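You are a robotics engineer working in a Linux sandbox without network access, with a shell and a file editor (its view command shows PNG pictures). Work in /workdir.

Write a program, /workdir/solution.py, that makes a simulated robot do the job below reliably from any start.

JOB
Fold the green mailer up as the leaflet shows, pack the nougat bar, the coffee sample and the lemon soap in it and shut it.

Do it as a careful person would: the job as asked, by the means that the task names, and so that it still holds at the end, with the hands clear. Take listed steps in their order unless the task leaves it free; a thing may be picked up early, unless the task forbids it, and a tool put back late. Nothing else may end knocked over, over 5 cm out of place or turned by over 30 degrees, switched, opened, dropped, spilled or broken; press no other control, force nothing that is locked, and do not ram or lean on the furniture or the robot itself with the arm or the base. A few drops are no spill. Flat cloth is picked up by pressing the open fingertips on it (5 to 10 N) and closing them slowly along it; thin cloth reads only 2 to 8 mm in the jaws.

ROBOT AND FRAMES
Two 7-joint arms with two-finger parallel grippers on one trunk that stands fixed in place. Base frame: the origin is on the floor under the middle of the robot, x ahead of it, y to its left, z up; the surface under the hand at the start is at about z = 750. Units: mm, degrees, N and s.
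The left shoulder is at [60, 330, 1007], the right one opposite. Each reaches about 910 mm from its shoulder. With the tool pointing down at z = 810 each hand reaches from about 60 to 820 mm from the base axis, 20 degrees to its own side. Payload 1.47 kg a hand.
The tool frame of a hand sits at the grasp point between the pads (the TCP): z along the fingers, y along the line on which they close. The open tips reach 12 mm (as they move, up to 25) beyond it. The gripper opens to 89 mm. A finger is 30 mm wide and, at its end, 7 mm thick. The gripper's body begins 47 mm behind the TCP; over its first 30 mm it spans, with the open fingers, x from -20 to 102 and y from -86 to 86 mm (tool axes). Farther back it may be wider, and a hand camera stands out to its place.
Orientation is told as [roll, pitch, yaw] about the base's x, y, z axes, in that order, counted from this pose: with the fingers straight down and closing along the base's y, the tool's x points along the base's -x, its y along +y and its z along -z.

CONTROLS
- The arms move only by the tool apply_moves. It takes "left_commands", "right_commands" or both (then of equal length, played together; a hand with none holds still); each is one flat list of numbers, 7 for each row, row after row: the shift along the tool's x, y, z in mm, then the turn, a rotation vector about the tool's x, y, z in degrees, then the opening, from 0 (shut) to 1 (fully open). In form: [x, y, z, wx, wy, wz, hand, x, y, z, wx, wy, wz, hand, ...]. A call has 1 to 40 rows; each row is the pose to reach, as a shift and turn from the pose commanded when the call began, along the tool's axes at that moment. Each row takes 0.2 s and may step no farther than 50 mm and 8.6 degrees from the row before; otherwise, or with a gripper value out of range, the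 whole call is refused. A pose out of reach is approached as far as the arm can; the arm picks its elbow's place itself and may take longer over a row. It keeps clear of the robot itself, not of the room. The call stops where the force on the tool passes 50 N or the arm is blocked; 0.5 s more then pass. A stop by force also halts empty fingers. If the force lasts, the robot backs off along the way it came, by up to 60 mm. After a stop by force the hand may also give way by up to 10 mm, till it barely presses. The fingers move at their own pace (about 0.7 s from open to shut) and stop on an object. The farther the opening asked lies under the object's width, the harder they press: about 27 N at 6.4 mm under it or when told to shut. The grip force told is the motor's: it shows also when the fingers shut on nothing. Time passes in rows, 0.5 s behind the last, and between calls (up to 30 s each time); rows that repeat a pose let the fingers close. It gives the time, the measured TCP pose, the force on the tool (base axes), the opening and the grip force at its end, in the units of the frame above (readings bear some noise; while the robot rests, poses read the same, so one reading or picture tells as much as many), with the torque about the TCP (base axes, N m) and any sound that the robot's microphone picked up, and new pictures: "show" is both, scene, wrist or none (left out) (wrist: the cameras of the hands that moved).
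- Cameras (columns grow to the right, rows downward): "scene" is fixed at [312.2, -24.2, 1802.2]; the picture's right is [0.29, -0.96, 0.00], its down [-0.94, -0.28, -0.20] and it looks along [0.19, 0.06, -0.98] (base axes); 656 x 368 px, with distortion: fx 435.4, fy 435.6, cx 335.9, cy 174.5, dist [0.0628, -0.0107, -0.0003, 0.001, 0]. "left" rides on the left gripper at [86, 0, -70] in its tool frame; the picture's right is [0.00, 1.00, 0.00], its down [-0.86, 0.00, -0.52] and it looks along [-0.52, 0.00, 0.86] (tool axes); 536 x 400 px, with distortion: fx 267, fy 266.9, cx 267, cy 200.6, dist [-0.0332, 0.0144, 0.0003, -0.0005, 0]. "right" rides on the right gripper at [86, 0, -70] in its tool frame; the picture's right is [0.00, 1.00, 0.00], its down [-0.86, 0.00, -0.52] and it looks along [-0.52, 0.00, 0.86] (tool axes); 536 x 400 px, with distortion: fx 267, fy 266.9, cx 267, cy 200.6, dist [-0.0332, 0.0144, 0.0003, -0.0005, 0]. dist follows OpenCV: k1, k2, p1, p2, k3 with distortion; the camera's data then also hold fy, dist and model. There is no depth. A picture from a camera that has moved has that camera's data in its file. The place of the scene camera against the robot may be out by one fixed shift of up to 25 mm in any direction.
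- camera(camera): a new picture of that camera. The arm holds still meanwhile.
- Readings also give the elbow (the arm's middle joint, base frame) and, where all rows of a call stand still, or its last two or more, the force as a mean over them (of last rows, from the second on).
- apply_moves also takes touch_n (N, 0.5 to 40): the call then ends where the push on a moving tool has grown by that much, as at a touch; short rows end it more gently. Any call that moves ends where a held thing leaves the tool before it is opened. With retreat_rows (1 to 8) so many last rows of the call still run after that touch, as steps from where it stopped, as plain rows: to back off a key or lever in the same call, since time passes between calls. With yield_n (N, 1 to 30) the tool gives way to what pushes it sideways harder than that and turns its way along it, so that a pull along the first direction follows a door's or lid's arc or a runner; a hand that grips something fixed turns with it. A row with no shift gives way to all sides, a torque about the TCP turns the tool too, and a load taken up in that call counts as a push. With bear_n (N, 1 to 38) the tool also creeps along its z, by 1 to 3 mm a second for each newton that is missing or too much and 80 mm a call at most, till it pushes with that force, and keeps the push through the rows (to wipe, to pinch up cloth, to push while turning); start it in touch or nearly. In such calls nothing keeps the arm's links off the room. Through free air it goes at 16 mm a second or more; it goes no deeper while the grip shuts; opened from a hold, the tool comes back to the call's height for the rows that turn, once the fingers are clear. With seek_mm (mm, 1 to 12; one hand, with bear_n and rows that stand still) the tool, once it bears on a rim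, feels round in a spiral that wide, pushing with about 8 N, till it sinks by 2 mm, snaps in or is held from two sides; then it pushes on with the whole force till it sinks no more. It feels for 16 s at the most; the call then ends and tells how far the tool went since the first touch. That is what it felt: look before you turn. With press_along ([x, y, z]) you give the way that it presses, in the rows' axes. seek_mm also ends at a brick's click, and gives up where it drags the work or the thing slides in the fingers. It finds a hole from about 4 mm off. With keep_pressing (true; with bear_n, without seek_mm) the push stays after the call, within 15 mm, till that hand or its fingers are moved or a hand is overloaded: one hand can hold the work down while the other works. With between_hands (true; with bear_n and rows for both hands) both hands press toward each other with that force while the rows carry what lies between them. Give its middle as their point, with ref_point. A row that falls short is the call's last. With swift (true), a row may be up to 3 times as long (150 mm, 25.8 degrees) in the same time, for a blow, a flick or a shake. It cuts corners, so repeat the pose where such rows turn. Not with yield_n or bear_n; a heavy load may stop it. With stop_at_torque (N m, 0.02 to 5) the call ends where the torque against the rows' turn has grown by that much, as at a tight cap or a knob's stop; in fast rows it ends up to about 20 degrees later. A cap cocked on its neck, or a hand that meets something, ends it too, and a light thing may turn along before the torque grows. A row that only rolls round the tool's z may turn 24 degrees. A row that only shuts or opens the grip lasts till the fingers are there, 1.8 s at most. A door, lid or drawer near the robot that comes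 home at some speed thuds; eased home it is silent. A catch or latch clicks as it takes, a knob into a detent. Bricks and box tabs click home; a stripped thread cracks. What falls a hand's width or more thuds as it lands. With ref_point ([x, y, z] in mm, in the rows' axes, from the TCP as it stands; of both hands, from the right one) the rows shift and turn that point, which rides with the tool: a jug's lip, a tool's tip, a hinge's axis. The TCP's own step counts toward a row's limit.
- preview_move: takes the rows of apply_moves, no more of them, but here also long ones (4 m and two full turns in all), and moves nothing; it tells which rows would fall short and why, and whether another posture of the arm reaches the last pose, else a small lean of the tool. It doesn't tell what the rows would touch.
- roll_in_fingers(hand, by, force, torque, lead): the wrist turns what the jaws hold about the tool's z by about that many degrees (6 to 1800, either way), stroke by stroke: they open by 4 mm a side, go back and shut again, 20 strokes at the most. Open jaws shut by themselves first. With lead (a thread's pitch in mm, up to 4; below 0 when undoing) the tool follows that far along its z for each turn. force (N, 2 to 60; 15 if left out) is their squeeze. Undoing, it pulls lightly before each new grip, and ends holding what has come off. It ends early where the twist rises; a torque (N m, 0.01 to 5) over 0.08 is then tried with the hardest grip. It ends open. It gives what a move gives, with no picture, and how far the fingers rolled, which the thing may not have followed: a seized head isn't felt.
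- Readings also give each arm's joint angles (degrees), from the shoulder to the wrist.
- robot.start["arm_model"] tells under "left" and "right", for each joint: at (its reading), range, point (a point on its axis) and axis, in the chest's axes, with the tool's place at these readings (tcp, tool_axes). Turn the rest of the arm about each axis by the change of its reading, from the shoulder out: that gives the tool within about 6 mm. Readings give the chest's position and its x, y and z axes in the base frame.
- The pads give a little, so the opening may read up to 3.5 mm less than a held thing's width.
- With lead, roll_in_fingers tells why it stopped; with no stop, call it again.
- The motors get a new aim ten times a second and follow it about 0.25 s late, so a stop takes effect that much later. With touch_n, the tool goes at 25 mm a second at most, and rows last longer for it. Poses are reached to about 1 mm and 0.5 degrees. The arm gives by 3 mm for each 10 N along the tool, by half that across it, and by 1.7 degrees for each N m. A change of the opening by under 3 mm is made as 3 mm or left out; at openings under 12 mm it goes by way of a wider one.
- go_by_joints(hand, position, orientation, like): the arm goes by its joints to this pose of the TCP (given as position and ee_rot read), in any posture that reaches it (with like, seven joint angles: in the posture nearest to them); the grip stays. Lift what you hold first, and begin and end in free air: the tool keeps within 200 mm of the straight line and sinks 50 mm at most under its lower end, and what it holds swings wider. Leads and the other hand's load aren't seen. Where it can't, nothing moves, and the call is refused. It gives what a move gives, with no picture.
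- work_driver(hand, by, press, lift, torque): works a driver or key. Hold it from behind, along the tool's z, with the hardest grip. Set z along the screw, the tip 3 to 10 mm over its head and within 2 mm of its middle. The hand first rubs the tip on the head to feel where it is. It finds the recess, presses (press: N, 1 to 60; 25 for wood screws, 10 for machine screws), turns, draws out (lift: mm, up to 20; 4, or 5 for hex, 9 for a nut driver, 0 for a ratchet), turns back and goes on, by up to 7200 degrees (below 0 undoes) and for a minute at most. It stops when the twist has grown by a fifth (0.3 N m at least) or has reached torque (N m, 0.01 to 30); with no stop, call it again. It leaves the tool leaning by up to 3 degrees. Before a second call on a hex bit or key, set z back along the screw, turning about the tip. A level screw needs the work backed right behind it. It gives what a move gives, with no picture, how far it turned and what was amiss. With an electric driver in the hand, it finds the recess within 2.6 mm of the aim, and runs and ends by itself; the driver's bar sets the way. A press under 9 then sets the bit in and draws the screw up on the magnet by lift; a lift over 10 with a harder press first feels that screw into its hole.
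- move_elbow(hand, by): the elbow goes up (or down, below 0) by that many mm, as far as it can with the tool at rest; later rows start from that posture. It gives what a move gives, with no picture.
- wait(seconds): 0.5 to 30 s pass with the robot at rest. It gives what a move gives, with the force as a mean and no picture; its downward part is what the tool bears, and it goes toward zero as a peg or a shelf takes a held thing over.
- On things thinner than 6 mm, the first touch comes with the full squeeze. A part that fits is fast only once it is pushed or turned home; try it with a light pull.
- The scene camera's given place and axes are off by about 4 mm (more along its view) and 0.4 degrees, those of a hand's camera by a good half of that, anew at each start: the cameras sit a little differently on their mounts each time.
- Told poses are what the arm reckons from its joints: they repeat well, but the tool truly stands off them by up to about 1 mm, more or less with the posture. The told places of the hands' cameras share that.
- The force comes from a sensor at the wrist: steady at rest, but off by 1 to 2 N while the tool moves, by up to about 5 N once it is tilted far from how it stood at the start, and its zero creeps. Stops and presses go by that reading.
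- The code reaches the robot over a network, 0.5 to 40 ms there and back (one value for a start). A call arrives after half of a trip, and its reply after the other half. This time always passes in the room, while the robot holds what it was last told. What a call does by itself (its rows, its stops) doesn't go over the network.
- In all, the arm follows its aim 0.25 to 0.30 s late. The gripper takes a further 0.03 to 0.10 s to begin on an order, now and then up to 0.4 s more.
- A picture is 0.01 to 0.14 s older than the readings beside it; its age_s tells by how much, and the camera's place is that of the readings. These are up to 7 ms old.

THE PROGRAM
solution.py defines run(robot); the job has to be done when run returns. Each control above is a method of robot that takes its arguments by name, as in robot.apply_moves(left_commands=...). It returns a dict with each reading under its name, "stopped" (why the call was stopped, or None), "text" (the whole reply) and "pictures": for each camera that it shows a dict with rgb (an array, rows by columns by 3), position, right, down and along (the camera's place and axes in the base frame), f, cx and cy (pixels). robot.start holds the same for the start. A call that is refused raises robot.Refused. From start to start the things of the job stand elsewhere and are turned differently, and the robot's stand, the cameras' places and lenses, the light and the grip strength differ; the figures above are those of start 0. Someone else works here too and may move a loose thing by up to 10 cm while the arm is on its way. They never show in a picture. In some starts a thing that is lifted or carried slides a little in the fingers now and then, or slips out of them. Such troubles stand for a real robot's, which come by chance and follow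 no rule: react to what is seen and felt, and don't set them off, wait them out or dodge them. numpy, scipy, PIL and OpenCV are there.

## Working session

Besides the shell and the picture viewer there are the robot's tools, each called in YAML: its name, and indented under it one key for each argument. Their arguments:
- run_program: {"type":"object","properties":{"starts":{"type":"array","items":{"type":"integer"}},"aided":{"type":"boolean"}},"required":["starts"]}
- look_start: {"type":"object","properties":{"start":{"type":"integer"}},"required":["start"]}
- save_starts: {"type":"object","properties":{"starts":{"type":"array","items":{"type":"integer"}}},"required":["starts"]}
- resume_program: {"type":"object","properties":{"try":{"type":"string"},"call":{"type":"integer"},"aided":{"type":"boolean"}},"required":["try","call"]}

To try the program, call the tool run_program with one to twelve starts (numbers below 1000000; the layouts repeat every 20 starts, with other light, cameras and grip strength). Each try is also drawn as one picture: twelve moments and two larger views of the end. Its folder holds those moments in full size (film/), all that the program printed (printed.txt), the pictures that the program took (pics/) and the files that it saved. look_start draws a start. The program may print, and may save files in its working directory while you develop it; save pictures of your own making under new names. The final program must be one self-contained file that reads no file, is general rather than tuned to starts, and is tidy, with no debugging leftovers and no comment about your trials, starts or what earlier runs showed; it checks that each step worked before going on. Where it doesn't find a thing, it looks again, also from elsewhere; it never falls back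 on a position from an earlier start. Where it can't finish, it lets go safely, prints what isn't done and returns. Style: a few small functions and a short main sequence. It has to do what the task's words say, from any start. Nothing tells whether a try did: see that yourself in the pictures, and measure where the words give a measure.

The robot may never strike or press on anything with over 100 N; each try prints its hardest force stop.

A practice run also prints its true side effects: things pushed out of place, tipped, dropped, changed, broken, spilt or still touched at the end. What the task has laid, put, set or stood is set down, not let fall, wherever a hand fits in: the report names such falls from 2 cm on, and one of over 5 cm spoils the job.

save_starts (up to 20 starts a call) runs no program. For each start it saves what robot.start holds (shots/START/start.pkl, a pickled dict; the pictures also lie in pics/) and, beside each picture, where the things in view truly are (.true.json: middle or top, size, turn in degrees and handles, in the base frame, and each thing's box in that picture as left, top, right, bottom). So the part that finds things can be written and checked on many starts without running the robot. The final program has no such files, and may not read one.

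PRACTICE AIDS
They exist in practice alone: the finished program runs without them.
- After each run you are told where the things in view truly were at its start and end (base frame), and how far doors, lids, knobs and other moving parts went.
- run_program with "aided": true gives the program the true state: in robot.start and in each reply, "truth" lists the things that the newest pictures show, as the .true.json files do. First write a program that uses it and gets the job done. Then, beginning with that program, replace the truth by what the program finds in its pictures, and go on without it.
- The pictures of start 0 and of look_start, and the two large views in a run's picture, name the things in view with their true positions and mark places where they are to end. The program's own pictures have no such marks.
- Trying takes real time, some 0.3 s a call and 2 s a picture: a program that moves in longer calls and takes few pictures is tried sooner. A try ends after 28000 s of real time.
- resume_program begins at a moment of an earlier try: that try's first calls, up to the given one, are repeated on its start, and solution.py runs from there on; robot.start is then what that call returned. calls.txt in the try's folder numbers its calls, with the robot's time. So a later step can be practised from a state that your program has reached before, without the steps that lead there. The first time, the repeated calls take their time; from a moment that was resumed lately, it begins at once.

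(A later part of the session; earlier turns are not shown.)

View /workdir/v/sc6.png

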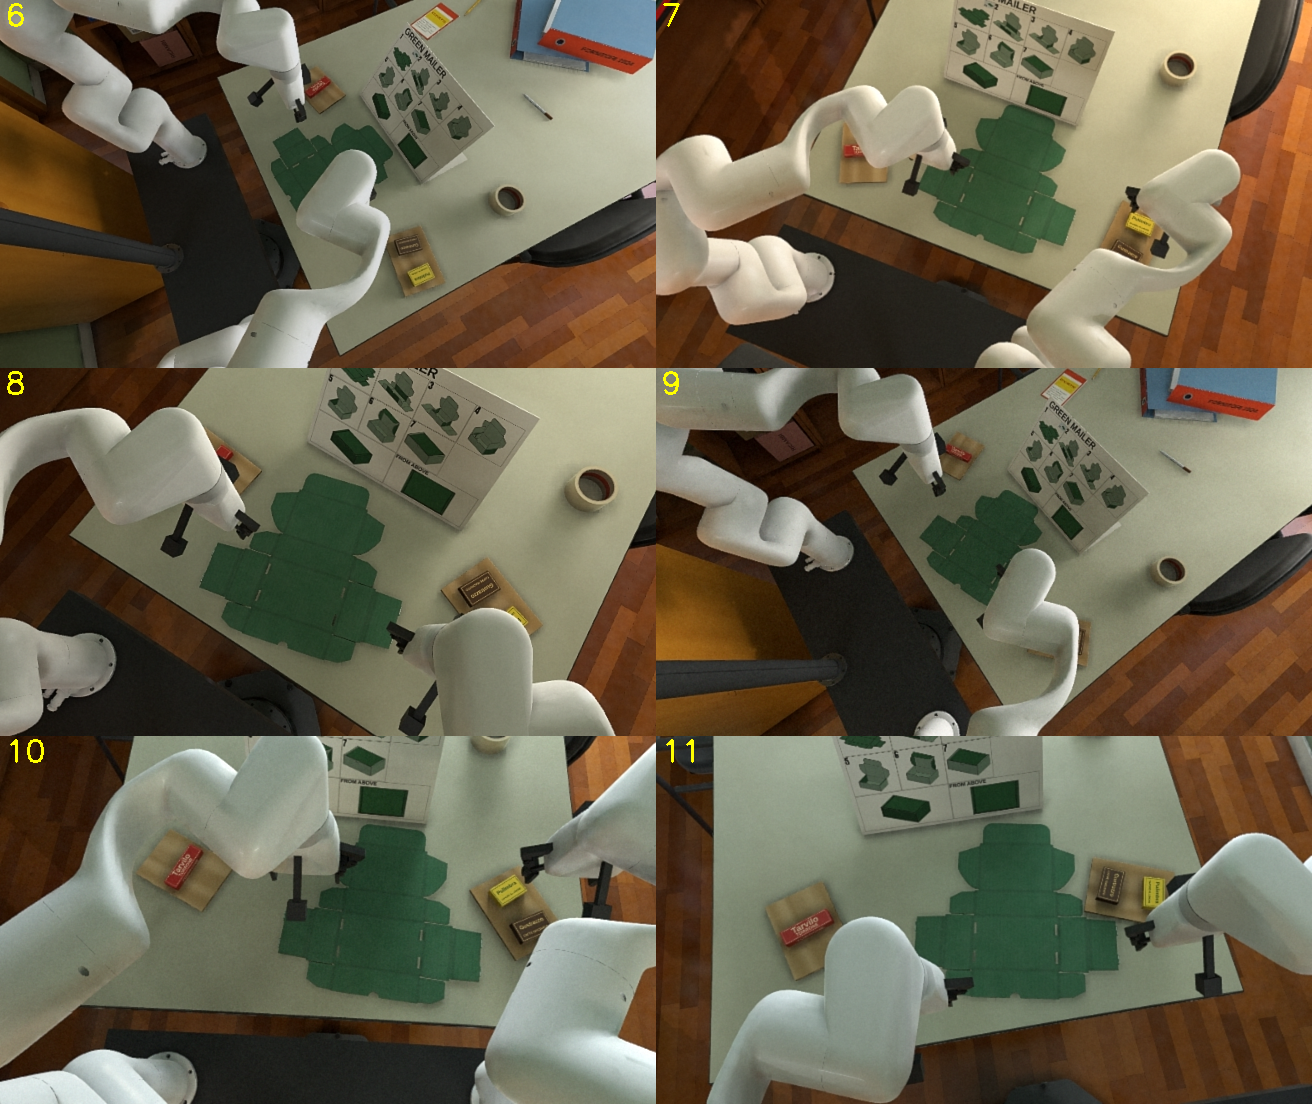

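View /workdir/v/sc12.png

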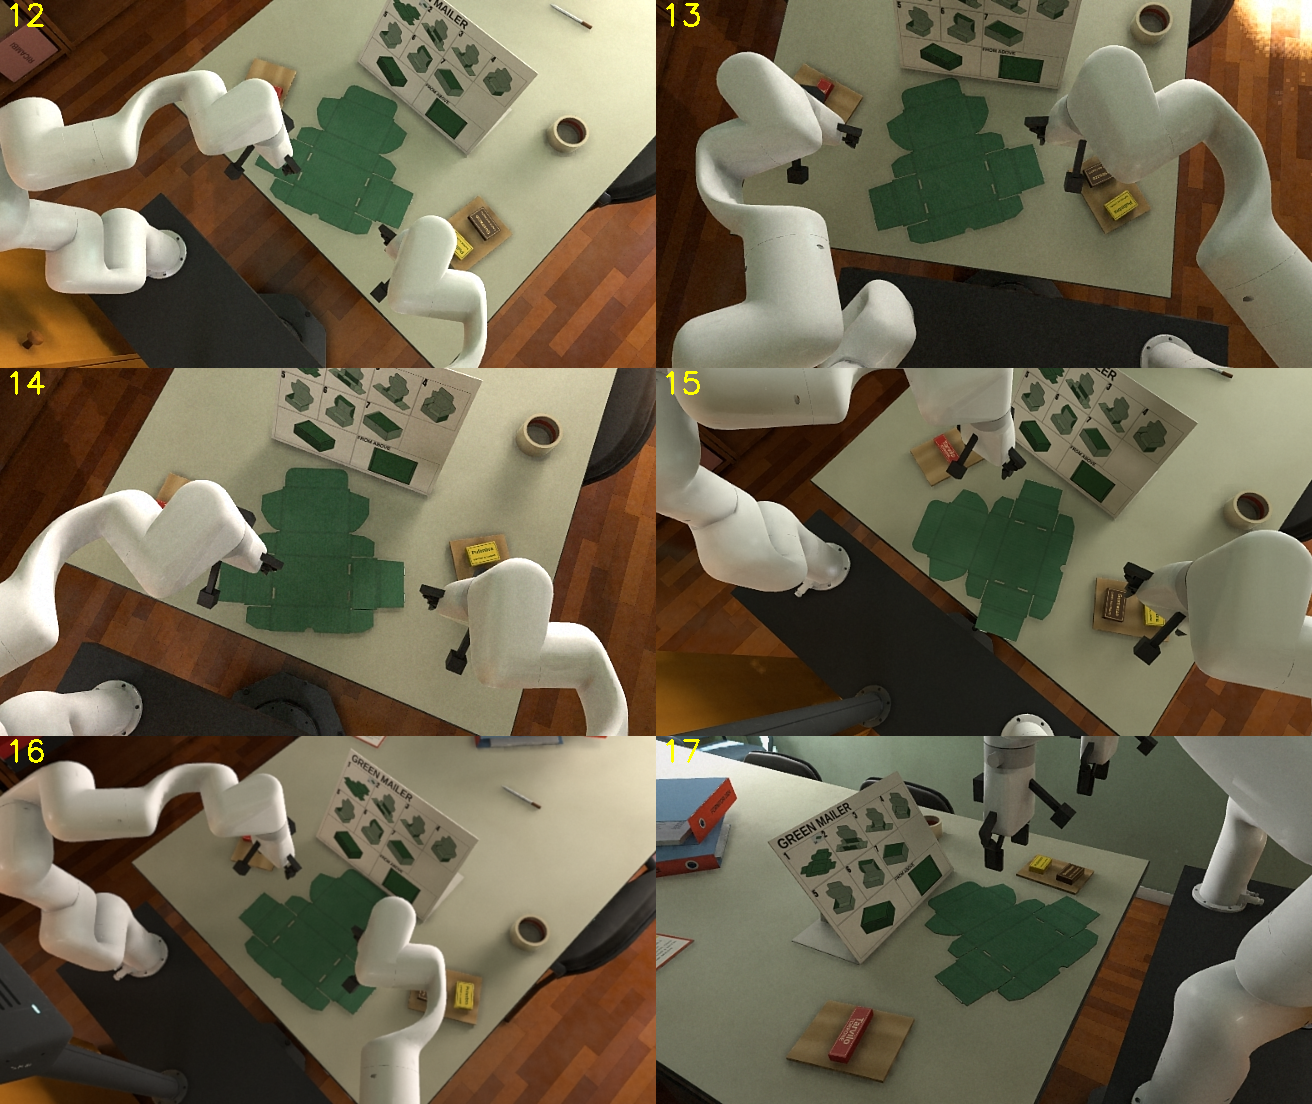

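```bash
cd /workdir; python3 - <<'E'
import pickle,json,numpy as np,collections
D=collections.defaultdict(list)
for i in range(20):
    T={}
    for c in ['scene','left','right']:
        for t in json.load(open(f'shots/{i}/pics/000_{c}.true.json'))['things']:
            T[t['name']]=t
    m=T['green mailer']; a=np.radians(m['yaw']); R=np.array([[np.cos(a),-np.sin(a),0],[np.sin(a),np.cos(a),0],[0,0,1]])
    c=np.array(m['centre'])
    for n,t in T.items():
        if n.startswith('green mailer '):
            for k in ['centre','pivot','top']:
                if k in t: D[n,k].append(R.T@(np.array(t[k])-c))
            if 'handles' in t:
                for j,h in enumerate(t['handles']): D[n,f'h{j}'].append(R.T@(np.array(h)-c))
            if 'axis' in t: D[n,'axis'].append(R.T@np.array(t['axis']))
            if 'shut_open' in t: D[n,'so'].append(np.array(t['shut_open']))
        if 'board' in n: print(i,t)
for k in sorted(D): print(k[0][13:],k[1],np.mean(D[k],0).round(1),np.std(D[k],0).max().round(1),len(D[k]))
E
```

```text
1 {'name': 'left sample board', 'centre': [548.0, 311.0, 754.0], 'size': [130.0, 180.0, 8.0], 'yaw': -45.0, 'tilt': 0, 'foot_top_z': [750.0, 758.0]}
2 {'name': 'right sample board', 'centre': [483.0, -276.0, 754.0], 'size': [130.0, 180.0, 8.0], 'yaw': -39.0, 'tilt': 0, 'foot_top_z': [750.0, 758.0], 'box': [164, 98, 313, 231]}
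3 {'name': 'right sample board', 'centre': [585.0, -267.0, 754.0], 'size': [130.0, 180.0, 8.0], 'yaw': -124.0, 'tilt': 0, 'foot_top_z': [750.0, 758.0], 'box': [128, 139, 251, 261]}
4 {'name': 'right sample board', 'centre': [569.0, -277.0, 754.0], 'size': [130.0, 180.0, 8.0], 'yaw': -34.0, 'tilt': 0, 'foot_top_z': [750.0, 758.0], 'box': [95, 143, 248, 268]}
5 {'name': 'right sample board', 'centre': [413.0, -363.0, 754.0], 'size': [130.0, 180.0, 8.0], 'yaw': -177.0, 'tilt': 0, 'foot_top_z': [750.0, 758.0], 'box': [139, 85, 269, 176]}
7 {'name': 'right sample board', 'centre': [454.0, -425.0, 754.0], 'size': [130.0, 180.0, 8.0], 'yaw': -98.0, 'tilt': 0, 'foot_top_z': [750.0, 758.0], 'box': [206, 48, 304, 179]}
9 {'name': 'right sample board', 'centre': [507.0, -325.0, 754.0], 'size': [130.0, 180.0, 8.0], 'yaw': 42.0, 'tilt': 0, 'foot_top_z': [750.0, 758.0], 'box': [97, 103, 248, 244]}
10 {'name': 'right sample board', 'centre': [454.0, -383.0, 754.0], 'size': [130.0, 180.0, 8.0], 'yaw': -60.0, 'tilt': 0, 'foot_top_z': [750.0, 758.0], 'box': [156, 54, 304, 208]}
11 {'name': 'right sample board', 'centre': [602.0, -205.0, 754.0], 'size': [130.0, 180.0, 8.0], 'yaw': 159.0, 'tilt': 0, 'foot_top_z': [750.0, 758.0], 'box': [166, 175, 304, 275]}
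13 {'name': 'left sample board', 'centre': [567.0, 599.0, 754.0], 'size': [130.0, 180.0, 8.0], 'yaw': 159.0, 'tilt': 0, 'foot_top_z': [750.0, 758.0]}
14 {'name': 'right sample board', 'centre': [641.0, -327.0, 754.0], 'size': [130.0, 180.0, 8.0], 'yaw': -60.0, 'tilt': 0, 'foot_top_z': [750.0, 758.0], 'box': [133, 160, 282, 288]}
15 {'name': 'left sample board', 'centre': [509.0, 295.0, 754.0], 'size': [130.0, 180.0, 8.0], 'yaw': -111.0, 'tilt': 0, 'foot_top_z': [750.0, 758.0]}
15 {'name': 'right sample board', 'centre': [462.0, -347.0, 754.0], 'size': [130.0, 180.0, 8.0], 'yaw': -151.0, 'tilt': 0, 'foot_top_z': [750.0, 758.0], 'box': [179, 92, 320, 215]}
back wall axis [1. 0. 0.] 0.0 13
back wall centre [-0.2 88.1  0. ] 0.8 13
back wall pivot [-0.1 59.1  0. ] 0.5 13
back wall so [90.  0.] 0.0 13
front wall axis [-1. -0.  0.] 0.0 12
front wall centre [ -0.  -87.6   0. ] 0.4 12
front wall pivot [ -0.1 -59.    0. ] 0.3 12
front wall so [90.  0.] 0.0 12
inside top [-0.1  3.9  2. ] 0.4 20
left back ear axis [-0.  1.  0.] 0.0 17
left back ear centre [-116.2   86.8    0. ] 0.7 17
left back ear h0 [-136.9   82.7    0. ] 0.7 17
left back ear pivot [-90.   88.7   0. ] 0.6 17
left back ear so [90.  0.] 0.0 17
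left front ear axis [-0.  1.  0.] 0.0 18
left front ear centre [-116.2  -86.7    0. ] 0.6 18
left front ear h0 [-137.1  -82.7    0. ] 0.7 18
left front ear pivot [-90.  -88.8   0. ] 0.5 18
left front ear so [90.  0.] 0.0 18
left inner wall axis [-0.  1.  0.] 0.0 18
left inner wall centre [-186.8    0.     0. ] 0.8 18
left inner wall h0 [-2.075e+02  1.000e-01  0.000e+00] 1.0 18
left inner wall pivot [-158.2    0.     0. ] 0.8 18
left inner wall so [90.  0.] 0.0 18
left lid wing axis [-0.  1.  0.] 0.0 10
left lid wing centre [-103.5  175.7    0. ] 0.9 10
left lid wing h0 [-123.2  188.1    0. ] 1.0 10
left lid wing pivot [-82.1 172.8   0. ] 0.9 10
left lid wing so [90.  0.] 0.0 10
left outer wall axis [-0.  1.  0.] 0.0 19
left outer wall centre [-122.6    0.     0. ] 0.7 19
left outer wall pivot [-93.4  -0.1   0. ] 0.5 19
left outer wall so [90.  0.] 0.0 19
left wall top axis [-0.  1.  0.] 0.0 19
left wall top centre [-1.55e+02  1.00e-01  0.00e+00] 0.8 19
left wall top pivot [-151.5    0.     0. ] 0.9 19
left wall top so [90.  0.] 0.0 19
lid axis [1. 0. 0.] 0.0 5
lid centre [ -0.4 174.5   0. ] 0.5 5
lid pivot [-1.000e-01  1.171e+02  0.000e+00] 0.6 5
lid so [90.  0.] 0.0 5
right back ear axis [ 0. -1.  0.] 0.0 9
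right back ear centre [116.1  86.6   0. ] 0.8 9
right back ear h0 [137.   82.8   0. ] 1.0 9
right back ear pivot [90.  88.9  0. ] 0.8 9
right back ear so [90.  0.] 0.0 9
right front ear axis [ 0. -1.  0.] 0.0 10
right front ear centre [116.1 -86.6   0. ] 0.8 10
right front ear h0 [137.  -82.6   0. ] 1.0 10
right front ear pivot [ 89.8 -88.7   0. ] 0.7 10
right front ear so [90.  0.] 0.0 10
right inner wall axis [ 0. -1.  0.] 0.0 20
right inner wall centre [1.866e+02 1.000e-01 0.000e+00] 0.9 20
right inner wall h0 [2.072e+02 1.000e-01 0.000e+00] 1.1 20
right inner wall pivot [1.58e+02 1.00e-01 0.00e+00] 0.9 20
right inner wall so [90.  0.] 0.0 20
right lid wing axis [ 0. -1.  0.] 0.0 4
right lid wing centre [102.5 176.2   0. ] 1.0 4
right lid wing h0 [122.5 188.7   0. ] 1.0 4
right lid wing pivot [ 81.  173.1   0. ] 1.3 4
right lid wing so [90.  0.] 0.0 4
right outer wall axis [ 0. -1.  0.] 0.0 14
right outer wall centre [122.5   0.    0. ] 0.7 14
right outer wall pivot [93.1  0.1  0. ] 0.5 14
right outer wall so [90.  0.] 0.0 14
right wall top axis [ 0. -1.  0.] 0.0 18
right wall top centre [1.548e+02 1.000e-01 0.000e+00] 0.9 18
right wall top pivot [1.513e+02 1.000e-01 0.000e+00] 0.8 18
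right wall top so [90.  0.] 0.0 18
tuck flap axis [1. 0. 0.] 0.0 1
tuck flap centre [ -2.1 257.2   0. ] 0.0 1
tuck flap h0 [ -2.  275.3   0. ] 0.0 1
tuck flap pivot [ -1.6 232.6   0. ] 0.0 1
tuck flap so [90.  0.] 0.0 1
```

look_start:
  start: 17

```text
clock: 0.0
left_position: [426.3, 180.1, 1045.1]
left_ee_rot: [0.0, 0.0, 0.0]
left_ft_force: [0.0, 0.0, 0.0]
left_moment: [0.0, 0.0, 0.0]
left_opening: 88.9
left_finger_force: 0.2
left_joint angles: [39.3, -16.8, -14.8, 120.7, -4.4, 75.7, -153.8]
left_elbow: [41.0, 362.9, 1302.0]
right_position: [375.5, -112.8, 1075.4]
right_ee_rot: [0.0, -0.1, -0.1]
right_ft_force: [0.0, 0.0, 0.0]
right_moment: [0.0, 0.0, 0.0]
right_opening: 88.9
right_finger_force: 0.1
right_joint angles: [47.9, -19.0, -11.1, 118.0, -3.7, 80.7, -141.9]
right_elbow: [36.0, -371.9, 1301.0]
chest position: [0.0, 0.0, 1007.1]
chest axes: [[1.0, -0.0002, 0.0], [0.0002, 1.0, 0.0], [0.0, 0.0, 1.0]]
pictures: runs/002_start17/pics/000_scene.png, runs/002_start17/pics/000_right.png, runs/002_start17/pics/000_left.png
```

```bash
cd /workdir; mkdir -p dev; cat > dev/lib0.py <<'E'
import numpy as np, cv2
from scipy.spatial.transform import Rotation as Rot, Slerp
R0=np.diag([-1.,1.,-1.])
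def rpy(r): return Rot.from_euler('xyz',r,degrees=True).as_matrix()@R0
def torpy(R): return Rot.from_matrix(R@R0).as_euler('xyz',degrees=True)
def unit(v): v=np.asarray(v,float); return v/np.linalg.norm(v)
def frame(z,y):
    z=unit(z); y=np.asarray(y,float); y=unit(y-z*(y@z)); return np.c_[np.cross(y,z),y,z]
class Rig:
    def __init__(s,robot):
        s.r=robot; s.last=robot.start; s.cmd={}
        for h in('left','right'):
            s.cmd[h]=[*s.pose(h),min(1,s.last[h+'_opening']/88.8)]
    def pose(s,h): return np.array(s.last[h+'_position'],float),rpy(s.last[h+'_ee_rot'])
    def force(s,h): return np.array(s.last[h+'_ft_force'])
    def path(s,h,way,step,turn):
        p,R,g=s.cmd[h]; out=[]
        for w in way:
            p1=p if w[0] is None else np.asarray(w[0],float); R1=R if w[1] is None else w[1]; g1=g if len(w)<3 or w[2] is None else w[2]
            rv=Rot.from_matrix(R.T@R1).as_rotvec()
            n=int(max(1,np.ceil(np.linalg.norm(p1-p)/step),np.ceil(np.degrees(np.linalg.norm(rv))/turn)))
            out+=[(p+(p1-p)*k/n,R@Rot.from_rotvec(rv*k/n).as_matrix(),g1) for k in range(1,n+1)]
            p,R,g=p1,R1,g1
        return out
    def move(s,step=40,turn=8,**kw):
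        P={h:s.path(h,kw.pop(h),step,turn) for h in('left','right') if h in kw}
        n=max(map(len,P.values()))
        for h in P: P[h]+=[P[h][-1]]*(n-len(P[h]))
        for i in range(0,n,40):
            a={}
            for h in P:
                p0,Ra,_=s.cmd[h]
                a[h+'_commands']=[float(x) for p,R,g in P[h][i:i+40] for x in(*(Ra.T@(p-p0)),*Rot.from_matrix(Ra.T@R).as_rotvec(degrees=True),g)]
            s.last=s.r.apply_moves(**a,**kw)
            for h in P: s.cmd[h]=list(P[h][i:i+40][-1])
            if s.last['stopped']:
                print('STOP',s.last['stopped'])
                for h in P: s.cmd[h][:2]=s.pose(h)
                break
        return s.last
def look_pose(eye,at,right):
    al=unit(np.array(at,float)-eye); r=np.array(right,float); r=unit(r-al*(r@al)); d=np.cross(al,r)
    C=np.c_[[0,1,0],[-.857,0,-.516],[-.516,0,.857]]
    R=np.c_[r,d,al]@C.T; R=Rot.from_matrix(R).as_matrix()
    return np.array(eye)-R@[86,0,-70],R
E
cat > dev/e1.py <<'E'
def run(robot):
    g=Rig(robot)
    print(robot.start['truth'])
    g.move(right=[([380,-380,1100],None)])
    for eye,at in [([560,40,1080],[800,40,880]),([400,10,1000],[400,10,750]),([400,100,900],[400,100,750]),([580,10,950],[580,10,750])]:
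        p,R=look_pose(np.array(eye,float),at,[0,1,0]); print(p,torpy(R))
        r=g.move(left=[(p,R)],show='both'); print(r['text'])
    g.move(left=[([400,100,1000],rpy([0,0,0]),0)])
    r=g.move(left=[([400,0,900],rpy([0,0,0]),0)]); 
    r=g.move(left=[([400,0,760],rpy([0,0,0]),0)],touch_n=3,step=10); print(r['text'])
    r=g.move(left=[([400,0,850],rpy([0,0,0]),0)])
    p,R=look_pose(np.array([400,-300,900.]),[400,0,880],[-1,0,0]); print(p,torpy(R))
    r=g.move(right=[(p+[0,-50,100],R),(p,R)],show='both'); print(r['text'])
    r=g.move(left=[(None,rpy([0,0,80]),0)]); robot.camera(camera='right')
    r=g.move(left=[(None,None,1)]*4); robot.camera(camera='right')
E
cat dev/lib0.py dev/e1.py > solution.py
```

```text
(no output)
```

run_program:
  starts: [1]
  aided: true

```text
start 1: the program ran to its end; ended at 26 s after 14 calls; force stops 0; side effects: none; picture: runs/003_start1/film.png
truly, at the start (base frame, mm): green mailer middle [401.0, 0.0, 751.0], turned -90.0 degrees; nougat bar middle [548.0, 311.0, 767.0], turned -42.0 degrees; green mailer inside top [405.0, 0.0, 753.0], turned -90.0 degrees; coffee sample middle [522.0, -328.0, 767.0], turned -6.0 degrees; lemon soap middle [524.0, -236.0, 767.0], turned 3.0 degrees; green mailer left wall top middle [402.0, 155.0, 751.0], turned to 0.0 degrees (shut 90.0, open 0.0); green mailer left outer wall middle [401.0, 123.0, 751.0], turned to -0.0 degrees (shut 90.0, open 0.0); green mailer left back ear middle [488.0, 116.0, 751.0], turned to 0.0 degrees (shut 90.0, open 0.0); green mailer left inner wall middle [402.0, 187.0, 751.0], turned to 0.0 degrees (shut 90.0, open 0.0); green mailer left front ear middle [315.0, 117.0, 751.0], turned to -0.0 degrees (shut 90.0, open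 0.0); green mailer left lid wing middle [577.0, 104.0, 751.0], turned to 0.0 degrees (shut 90.0, open 0.0); green mailer back wall middle [489.0, 0.0, 751.0], turned to -0.0 degrees (shut 90.0, open 0.0); green mailer front wall middle [314.0, 1.0, 751.0], turned to 0.0 degrees (shut 90.0, open 0.0); green mailer lid middle [576.0, 0.0, 751.0], turned to -0.0 degrees (shut 90.0, open 0.0); green mailer right inner wall middle [401.0, -186.0, 751.0], turned to 0.0 degrees (shut 90.0, open 0.0); left sample board middle [548.0, 311.0, 754.0], turned -45.0 degrees
truly, at the end (base frame, mm): green mailer middle [402.0, 0.0, 752.0], turned -90.0 degrees; nougat bar middle [548.0, 311.0, 767.0], turned -42.0 degrees; green mailer inside top [406.0, 0.0, 753.0], turned -90.0 degrees; coffee sample middle [522.0, -328.0, 767.0], turned -6.0 degrees; lemon soap middle [524.0, -236.0, 767.0], turned 3.0 degrees; green mailer front wall middle [314.0, 0.0, 752.0], turned to 0.0 degrees (shut 90.0, open 0.0); green mailer back wall middle [490.0, 0.0, 752.0], turned to -0.0 degrees (shut 90.0, open 0.0); green mailer right outer wall middle [401.0, -122.0, 752.0], turned to 0.0 degrees (shut 90.0, open 0.0); green mailer left outer wall middle [402.0, 123.0, 752.0], turned to 0.0 degrees (shut 90.0, open 0.0); green mailer right front ear middle [315.0, -116.0, 752.0], turned to 0.0 degrees (shut 90.0, open 0.0); green mailer left front ear middle [315.0, 116.0, 752.0], turned to 0.0 degrees (shut 90.0, open 0.0); green mailer right back ear middle [488.0, -116.0, 752.0], turned to -0.0 degrees (shut 90.0, open 0.0); green mailer left back ear middle [488.0, 116.0, 752.0], turned to 0.0 degrees (shut 90.0, open 0.0); green mailer right wall top middle [401.0, -155.0, 752.0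], turned to -0.0 degrees (shut 90.0, open 0.0); green mailer left wall top middle [402.0, 155.0, 752.0], turned to -0.0 degrees (shut 90.0, open 0.0); green mailer lid middle [576.0, 0.0, 751.0], turned to 0.0 degrees (shut 90.0, open 0.0)
truly, parts that move: green mailer left wall top turns from 90 (shut) to 0 (open) degrees: 0 at the start, 0 to 0 on the way, -0 at the end; green mailer left outer wall turns from 90 (shut) to 0 (open) degrees: -0 at the start, -0 to -0 on the way, 0 at the end; green mailer left back ear turns from 90 (shut) to 0 (open) degrees: 0 at the start, 0 to 0 on the way, 0 at the end; green mailer left inner wall turns from 90 (shut) to 0 (open) degrees: 0 at the start, 0 to 0 on the way, -0 at the end; green mailer left front ear turns from 90 (shut) to 0 (open) degrees: -0 at the start, -0 to -0 on the way, 0 at the end; green mailer left lid wing turns from 90 (shut) to 0 (open) degrees: 0 at the start, 0 to 0 on the way, 0 at the end; green mailer back wall turns from 90 (shut) to 0 (open) degrees: -0 at the start, -0 to -0 on the way, -0 at the end; green mailer front wall turns from 90 (shut) to 0 (open) degrees: 0 at the start, 0 to 0 on the way, 0 at the end
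position: [379.9, -380.2, 1099.9]
right_ee_rot: [-0.1, 0.0, -0.1]
right_ft_force: [0.0, 0.4, -0.2]
right_moment: [-0.06, 0.0, 0.0]
right_opening: 88.8
right_finger_force: 0.2
right_joint angles: [65.5, -51.7, -43.2, 119.8, -33.2, 100.8, -151.6]
right_elbow: [7.1, -532.1, 1218.9]
left joints allow a turn about the tool's z of: [20.0, -330.0]
chest position: [0.1, -0.2, 1006.8]
chest axes: [[1.0, 0.0, 0.0], [0.0, 1.0, 0.0], [0.0, 0.0, 1.0]]
STOP stopped in row 12 (left hand): the force on the tool changed by as much as was asked; the commanded pose now lies on the row's line, as far along as the tool got
clock: 17.9
left_position: [360.3, 20.1, 777.5]
left_ee_rot: [-0.1, -0.2, 0.1]
left_ft_force: [0.0, 0.2, 1.2]
left_moment: [0.01, 0.02, 0.0]
left_opening: 0.0
left_finger_force: 22.1
left_joint angles: [33.6, 13.0, 11.9, 137.1, -5.4, 30.1, -130.1]
left_elbow: [151.0, 257.0, 1281.1]
right_position: [379.9, -380.0, 1099.9]
right_ee_rot: [-0.1, 0.0, -0.1]
right_ft_force: [-0.2, 0.2, -0.2]
right_moment: [-0.02, -0.02, 0.0]
right_opening: 88.8
right_finger_force: 0.1
right_joint angles: [65.5, -51.7, -43.2, 119.9, -33.2, 100.8, -151.6]
right_elbow: [7.1, -532.1, 1218.9]
left joints allow a turn about the tool's z of: [50.0, -350.0]
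chest position: [0.1, -0.2, 1006.8]
chest axes: [[1.0, 0.0, 0.0], [0.0, 1.0, 0.0], [0.0, 0.0, 1.0]]
stopped in row 12 (left hand): the force on the tool changed by as much as was asked; the commanded pose now lies on the row's line, as far along as the tool got
[ 400.         -193.40280565  930.5456733 ] [ 1.27222187e-14 -5.51337644e+01  9.00000000e+01]
clock: 21.4
left_position: [399.2, -0.3, 850.3]
left_ee_rot: [0.0, -0.1, 0.1]
left_ft_force: [0.3, 0.0, -0.2]
left_moment: [-0.01, 0.03, -0.01]
left_opening: 0.0
left_finger_force: 22.2
left_joint angles: [31.8, 10.1, 12.7, 125.6, -3.2, 44.5, -133.3]
left_elbow: [140.0, 266.9, 1286.2]
right_position: [393.8, -288.1, 1054.9]
right_ee_rot: [12.8, -37.0, 52.4]
right_ft_force: [0.5, -0.6, 0.7]
right_moment: [0.01, 0.07, 0.06]
right_opening: 88.8
right_finger_force: 0.0
right_joint angles: [100.9, -115.9, -40.3, 136.5, -59.3, 104.5, -175.3]
right_elbow: [146.0, -600.0, 914.9]
right hand out of reach, approached as far as the arm can: row 9 (row 9: joint 2, 7 at its end (1 is at the shoulder); short by 4.0 mm and 3.0 degrees)
right joints allow a turn about the tool's z of: [360.0, 0.0]
chest position: [0.2, -0.2, 1006.8]
chest axes: [[1.0, 0.0001, 0.0], [-0.0001, 1.0, 0.0], [0.0, 0.0, 1.0]]
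```

```bash
cd /workdir; ls runs/003_start1 runs/003_start1/pics; cat runs/003_start1/calls.txt | cut -c1-200; grep -v "^\(right_\|chest\|left_\(ft\|mom\|open\|fing\|elb\)\)" runs/003_start1/printed.txt | cut -c1-250 | head -50; cd runs/003_start1/pics; python3 - <<'E'
import glob,cv2,numpy as np
fs=sorted(glob.glob('*_left.png'))[1:5]
print(fs)
g=[cv2.resize(cv2.imread(f),None,fx=1.6,fy=1.6,interpolation=cv2.INTER_CUBIC) for f in fs]
cv2.imwrite('/workdir/v/a.png',np.vstack([np.hstack(g[:2]),np.hstack(g[2:4])]))
E
```

```text
runs/003_start1:
calls.txt
film
film.png
pics
printed.txt
solution.py

runs/003_start1/pics:
000_left.json
000_left.png
000_right.json
000_right.png
000_scene.json
000_scene.png
002_left.json
002_left.png
002_scene.json
002_scene.png
003_left.json
003_left.png
003_scene.json
003_scene.png
004_left.json
004_left.png
004_scene.json
004_scene.png
005_left.json
005_left.png
005_scene.json
005_scene.png
011_right.json
011_right.png
011_scene.json
011_scene.png
013_right.json
013_right.png
015_right.json
015_right.png
1 1.4 s apply_moves
2 3.4 s apply_moves
3 5.3 s apply_moves
4 6.7 s apply_moves
5 8.6 s apply_moves
6 11.2 s apply_moves
7 12.5 s apply_moves
8 17.9 s apply_moves
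9 19.1 s apply_moves
10 21.4 s apply_moves
11 24.0 s apply_moves
12 24.0 s camera
13 25.9 s apply_moves
14 25.9 s camera
[{'name': 'green mailer', 'centre': [401.0, 0.0, 751.0], 'size': [186.0, 118.0, 3.0], 'yaw': -90.0, 'tilt': 0, 'foot_top_z': [750.0, 753.0]}, {'name': 'nougat bar', 'centre': [548.0, 311.0, 767.0], 'size': [105.0, 32.0, 18.0], 'yaw': -42.0, 'tilt': 0
[ 664.19886854   40.         1042.07117463] [  0.         -19.14226819   0.        ]
clock: 3.4
left_position: [663.9, 40.0, 1042.6]
left_ee_rot: [0.1, -18.8, 0.1]
left_joint angles: [36.6, 26.3, -11.2, 75.5, -4.1, 61.9, -151.3]
left joints allow a turn about the tool's z of: [30.0, -350.0]
[437.56875935  10.         895.67076957] [ 0.         31.05216072  0.        ]
clock: 5.3
left_position: [437.7, 10.0, 896.2]
left_ee_rot: [-0.3, 31.2, -0.1]
left_joint angles: [34.4, 29.9, -2.6, 88.2, 17.3, 89.2, -152.7]
left joints allow a turn about the tool's z of: [30.0, -350.0]
[437.56875935 100.         795.67076957] [ 0.         31.05216072  0.        ]
clock: 6.7
left_position: [437.3, 99.9, 796.3]
left_ee_rot: [-0.1, 31.0, -0.1]
left_joint angles: [30.8, 30.3, -6.6, 105.0, 16.2, 74.4, -164.3]
left joints allow a turn about the tool's z of: [10.0, -360.0]
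[617.56875935  10.         845.67076957] [ 0.         31.05216072  0.        ]
clock: 8.6
left_position: [577.7, 30.4, 834.2]
left_ee_rot: [0.0, 30.9, 0.0]
left_joint angles: [25.0, 70.4, -2.0, 28.1, 14.7, 109.7, -154.7]
left hand out of reach, approached as far as the arm can: row 5 (row 5: the arm is stretched; short by 11.0 mm and 0.0 degrees)
left joints allow a turn about the tool's z of: [20.0, -330.0]
STOP stopped in row 12 (left hand): the force on the tool changed by as much as was asked; the commanded pose now lies on the row's line, as far along as the tool got
clock: 17.9
left_position: [360.3, 20.1, 777.5]
left_ee_rot: [-0.1, -0.2, 0.1]
left_joint angles: [33.6, 13.0, 11.9, 137.1, -5.4, 30.1, -130.1]
left joints allow a turn about the tool's z of: [50.0, -350.0]
stopped in row 12 (left hand): the force on the tool changed by as much as was asked; the commanded pose now lies on the row's line, as far along as the tool got
[ 400.         -193.40280565  930.5456733 ] [ 1.27222187e-14 -5.51337644e+01  9.00000000e+01]
clock: 21.4
left_position: [399.2, -0.3, 850.3]
left_ee_rot: [0.0, -0.1, 0.1]
left_joint angles: [31.8, 10.1, 12.7, 125.6, -3.2, 44.5, -133.3]
right hand out of reach, approached as far as the arm can: row 9 (row 9: joint 2, 7 at its end (1 is at the shoulder); short by 4.0 mm and 3.0 degrees)
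right joints allow a turn about the tool's z of: [360.0, 0.0]
['002_left.png', '003_left.png', '004_left.png', '005_left.png']
```

View /workdir/v/a.png

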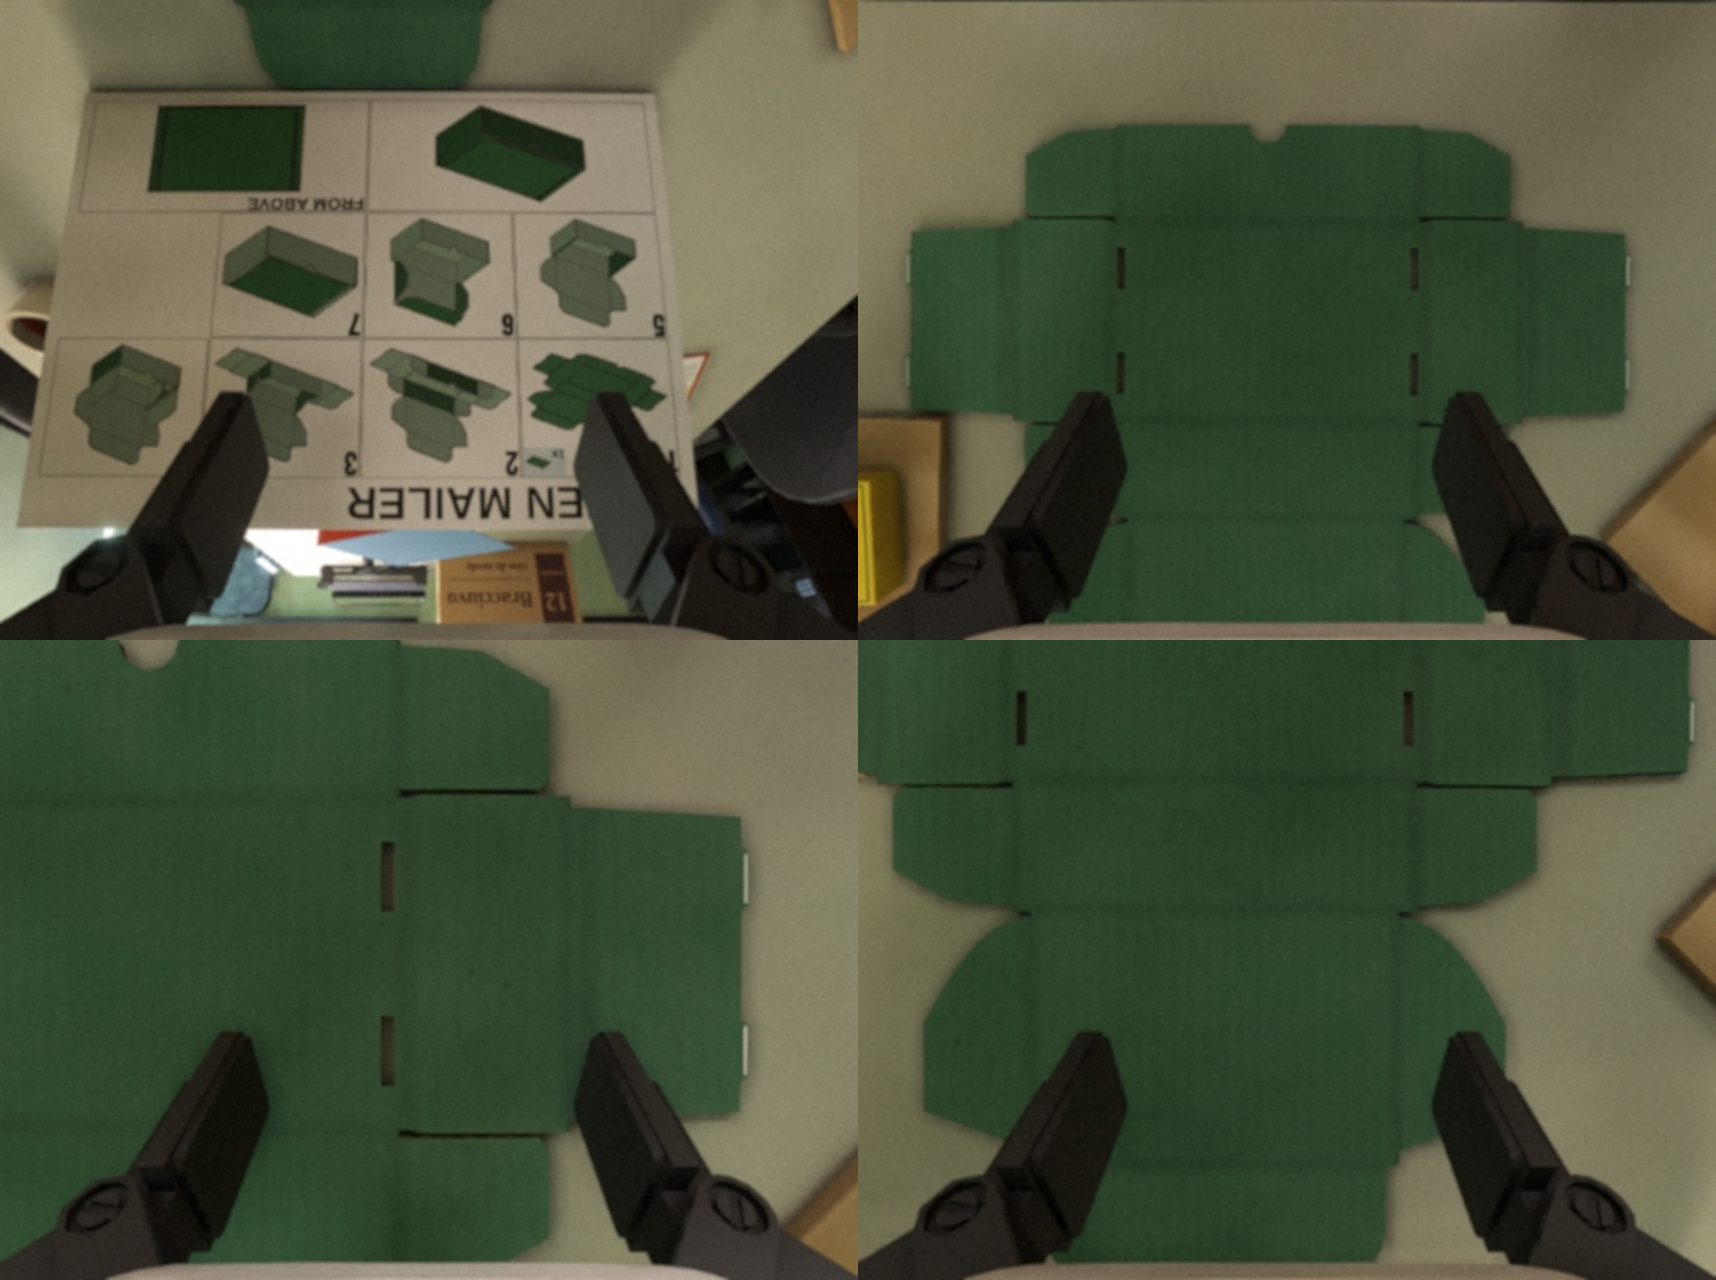

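```bash
cd /workdir/runs/003_start1/pics; python3 - <<'E'
import glob,cv2,numpy as np
a=cv2.imread('002_left.png')[50:310,20:440][::-1,::-1]
a=cv2.resize(a,None,fx=3.3,fy=3.3,interpolation=cv2.INTER_CUBIC)
a=(255*(a/255.)**0.6).astype(np.uint8)
cv2.imwrite('/workdir/v/a.png',a)
g=[cv2.imread(f) for f in ['011_right.png','013_right.png','015_right.png']]
cv2.imwrite('/workdir/v/b.png',np.hstack(g))
E
```

```text
(no output)
```

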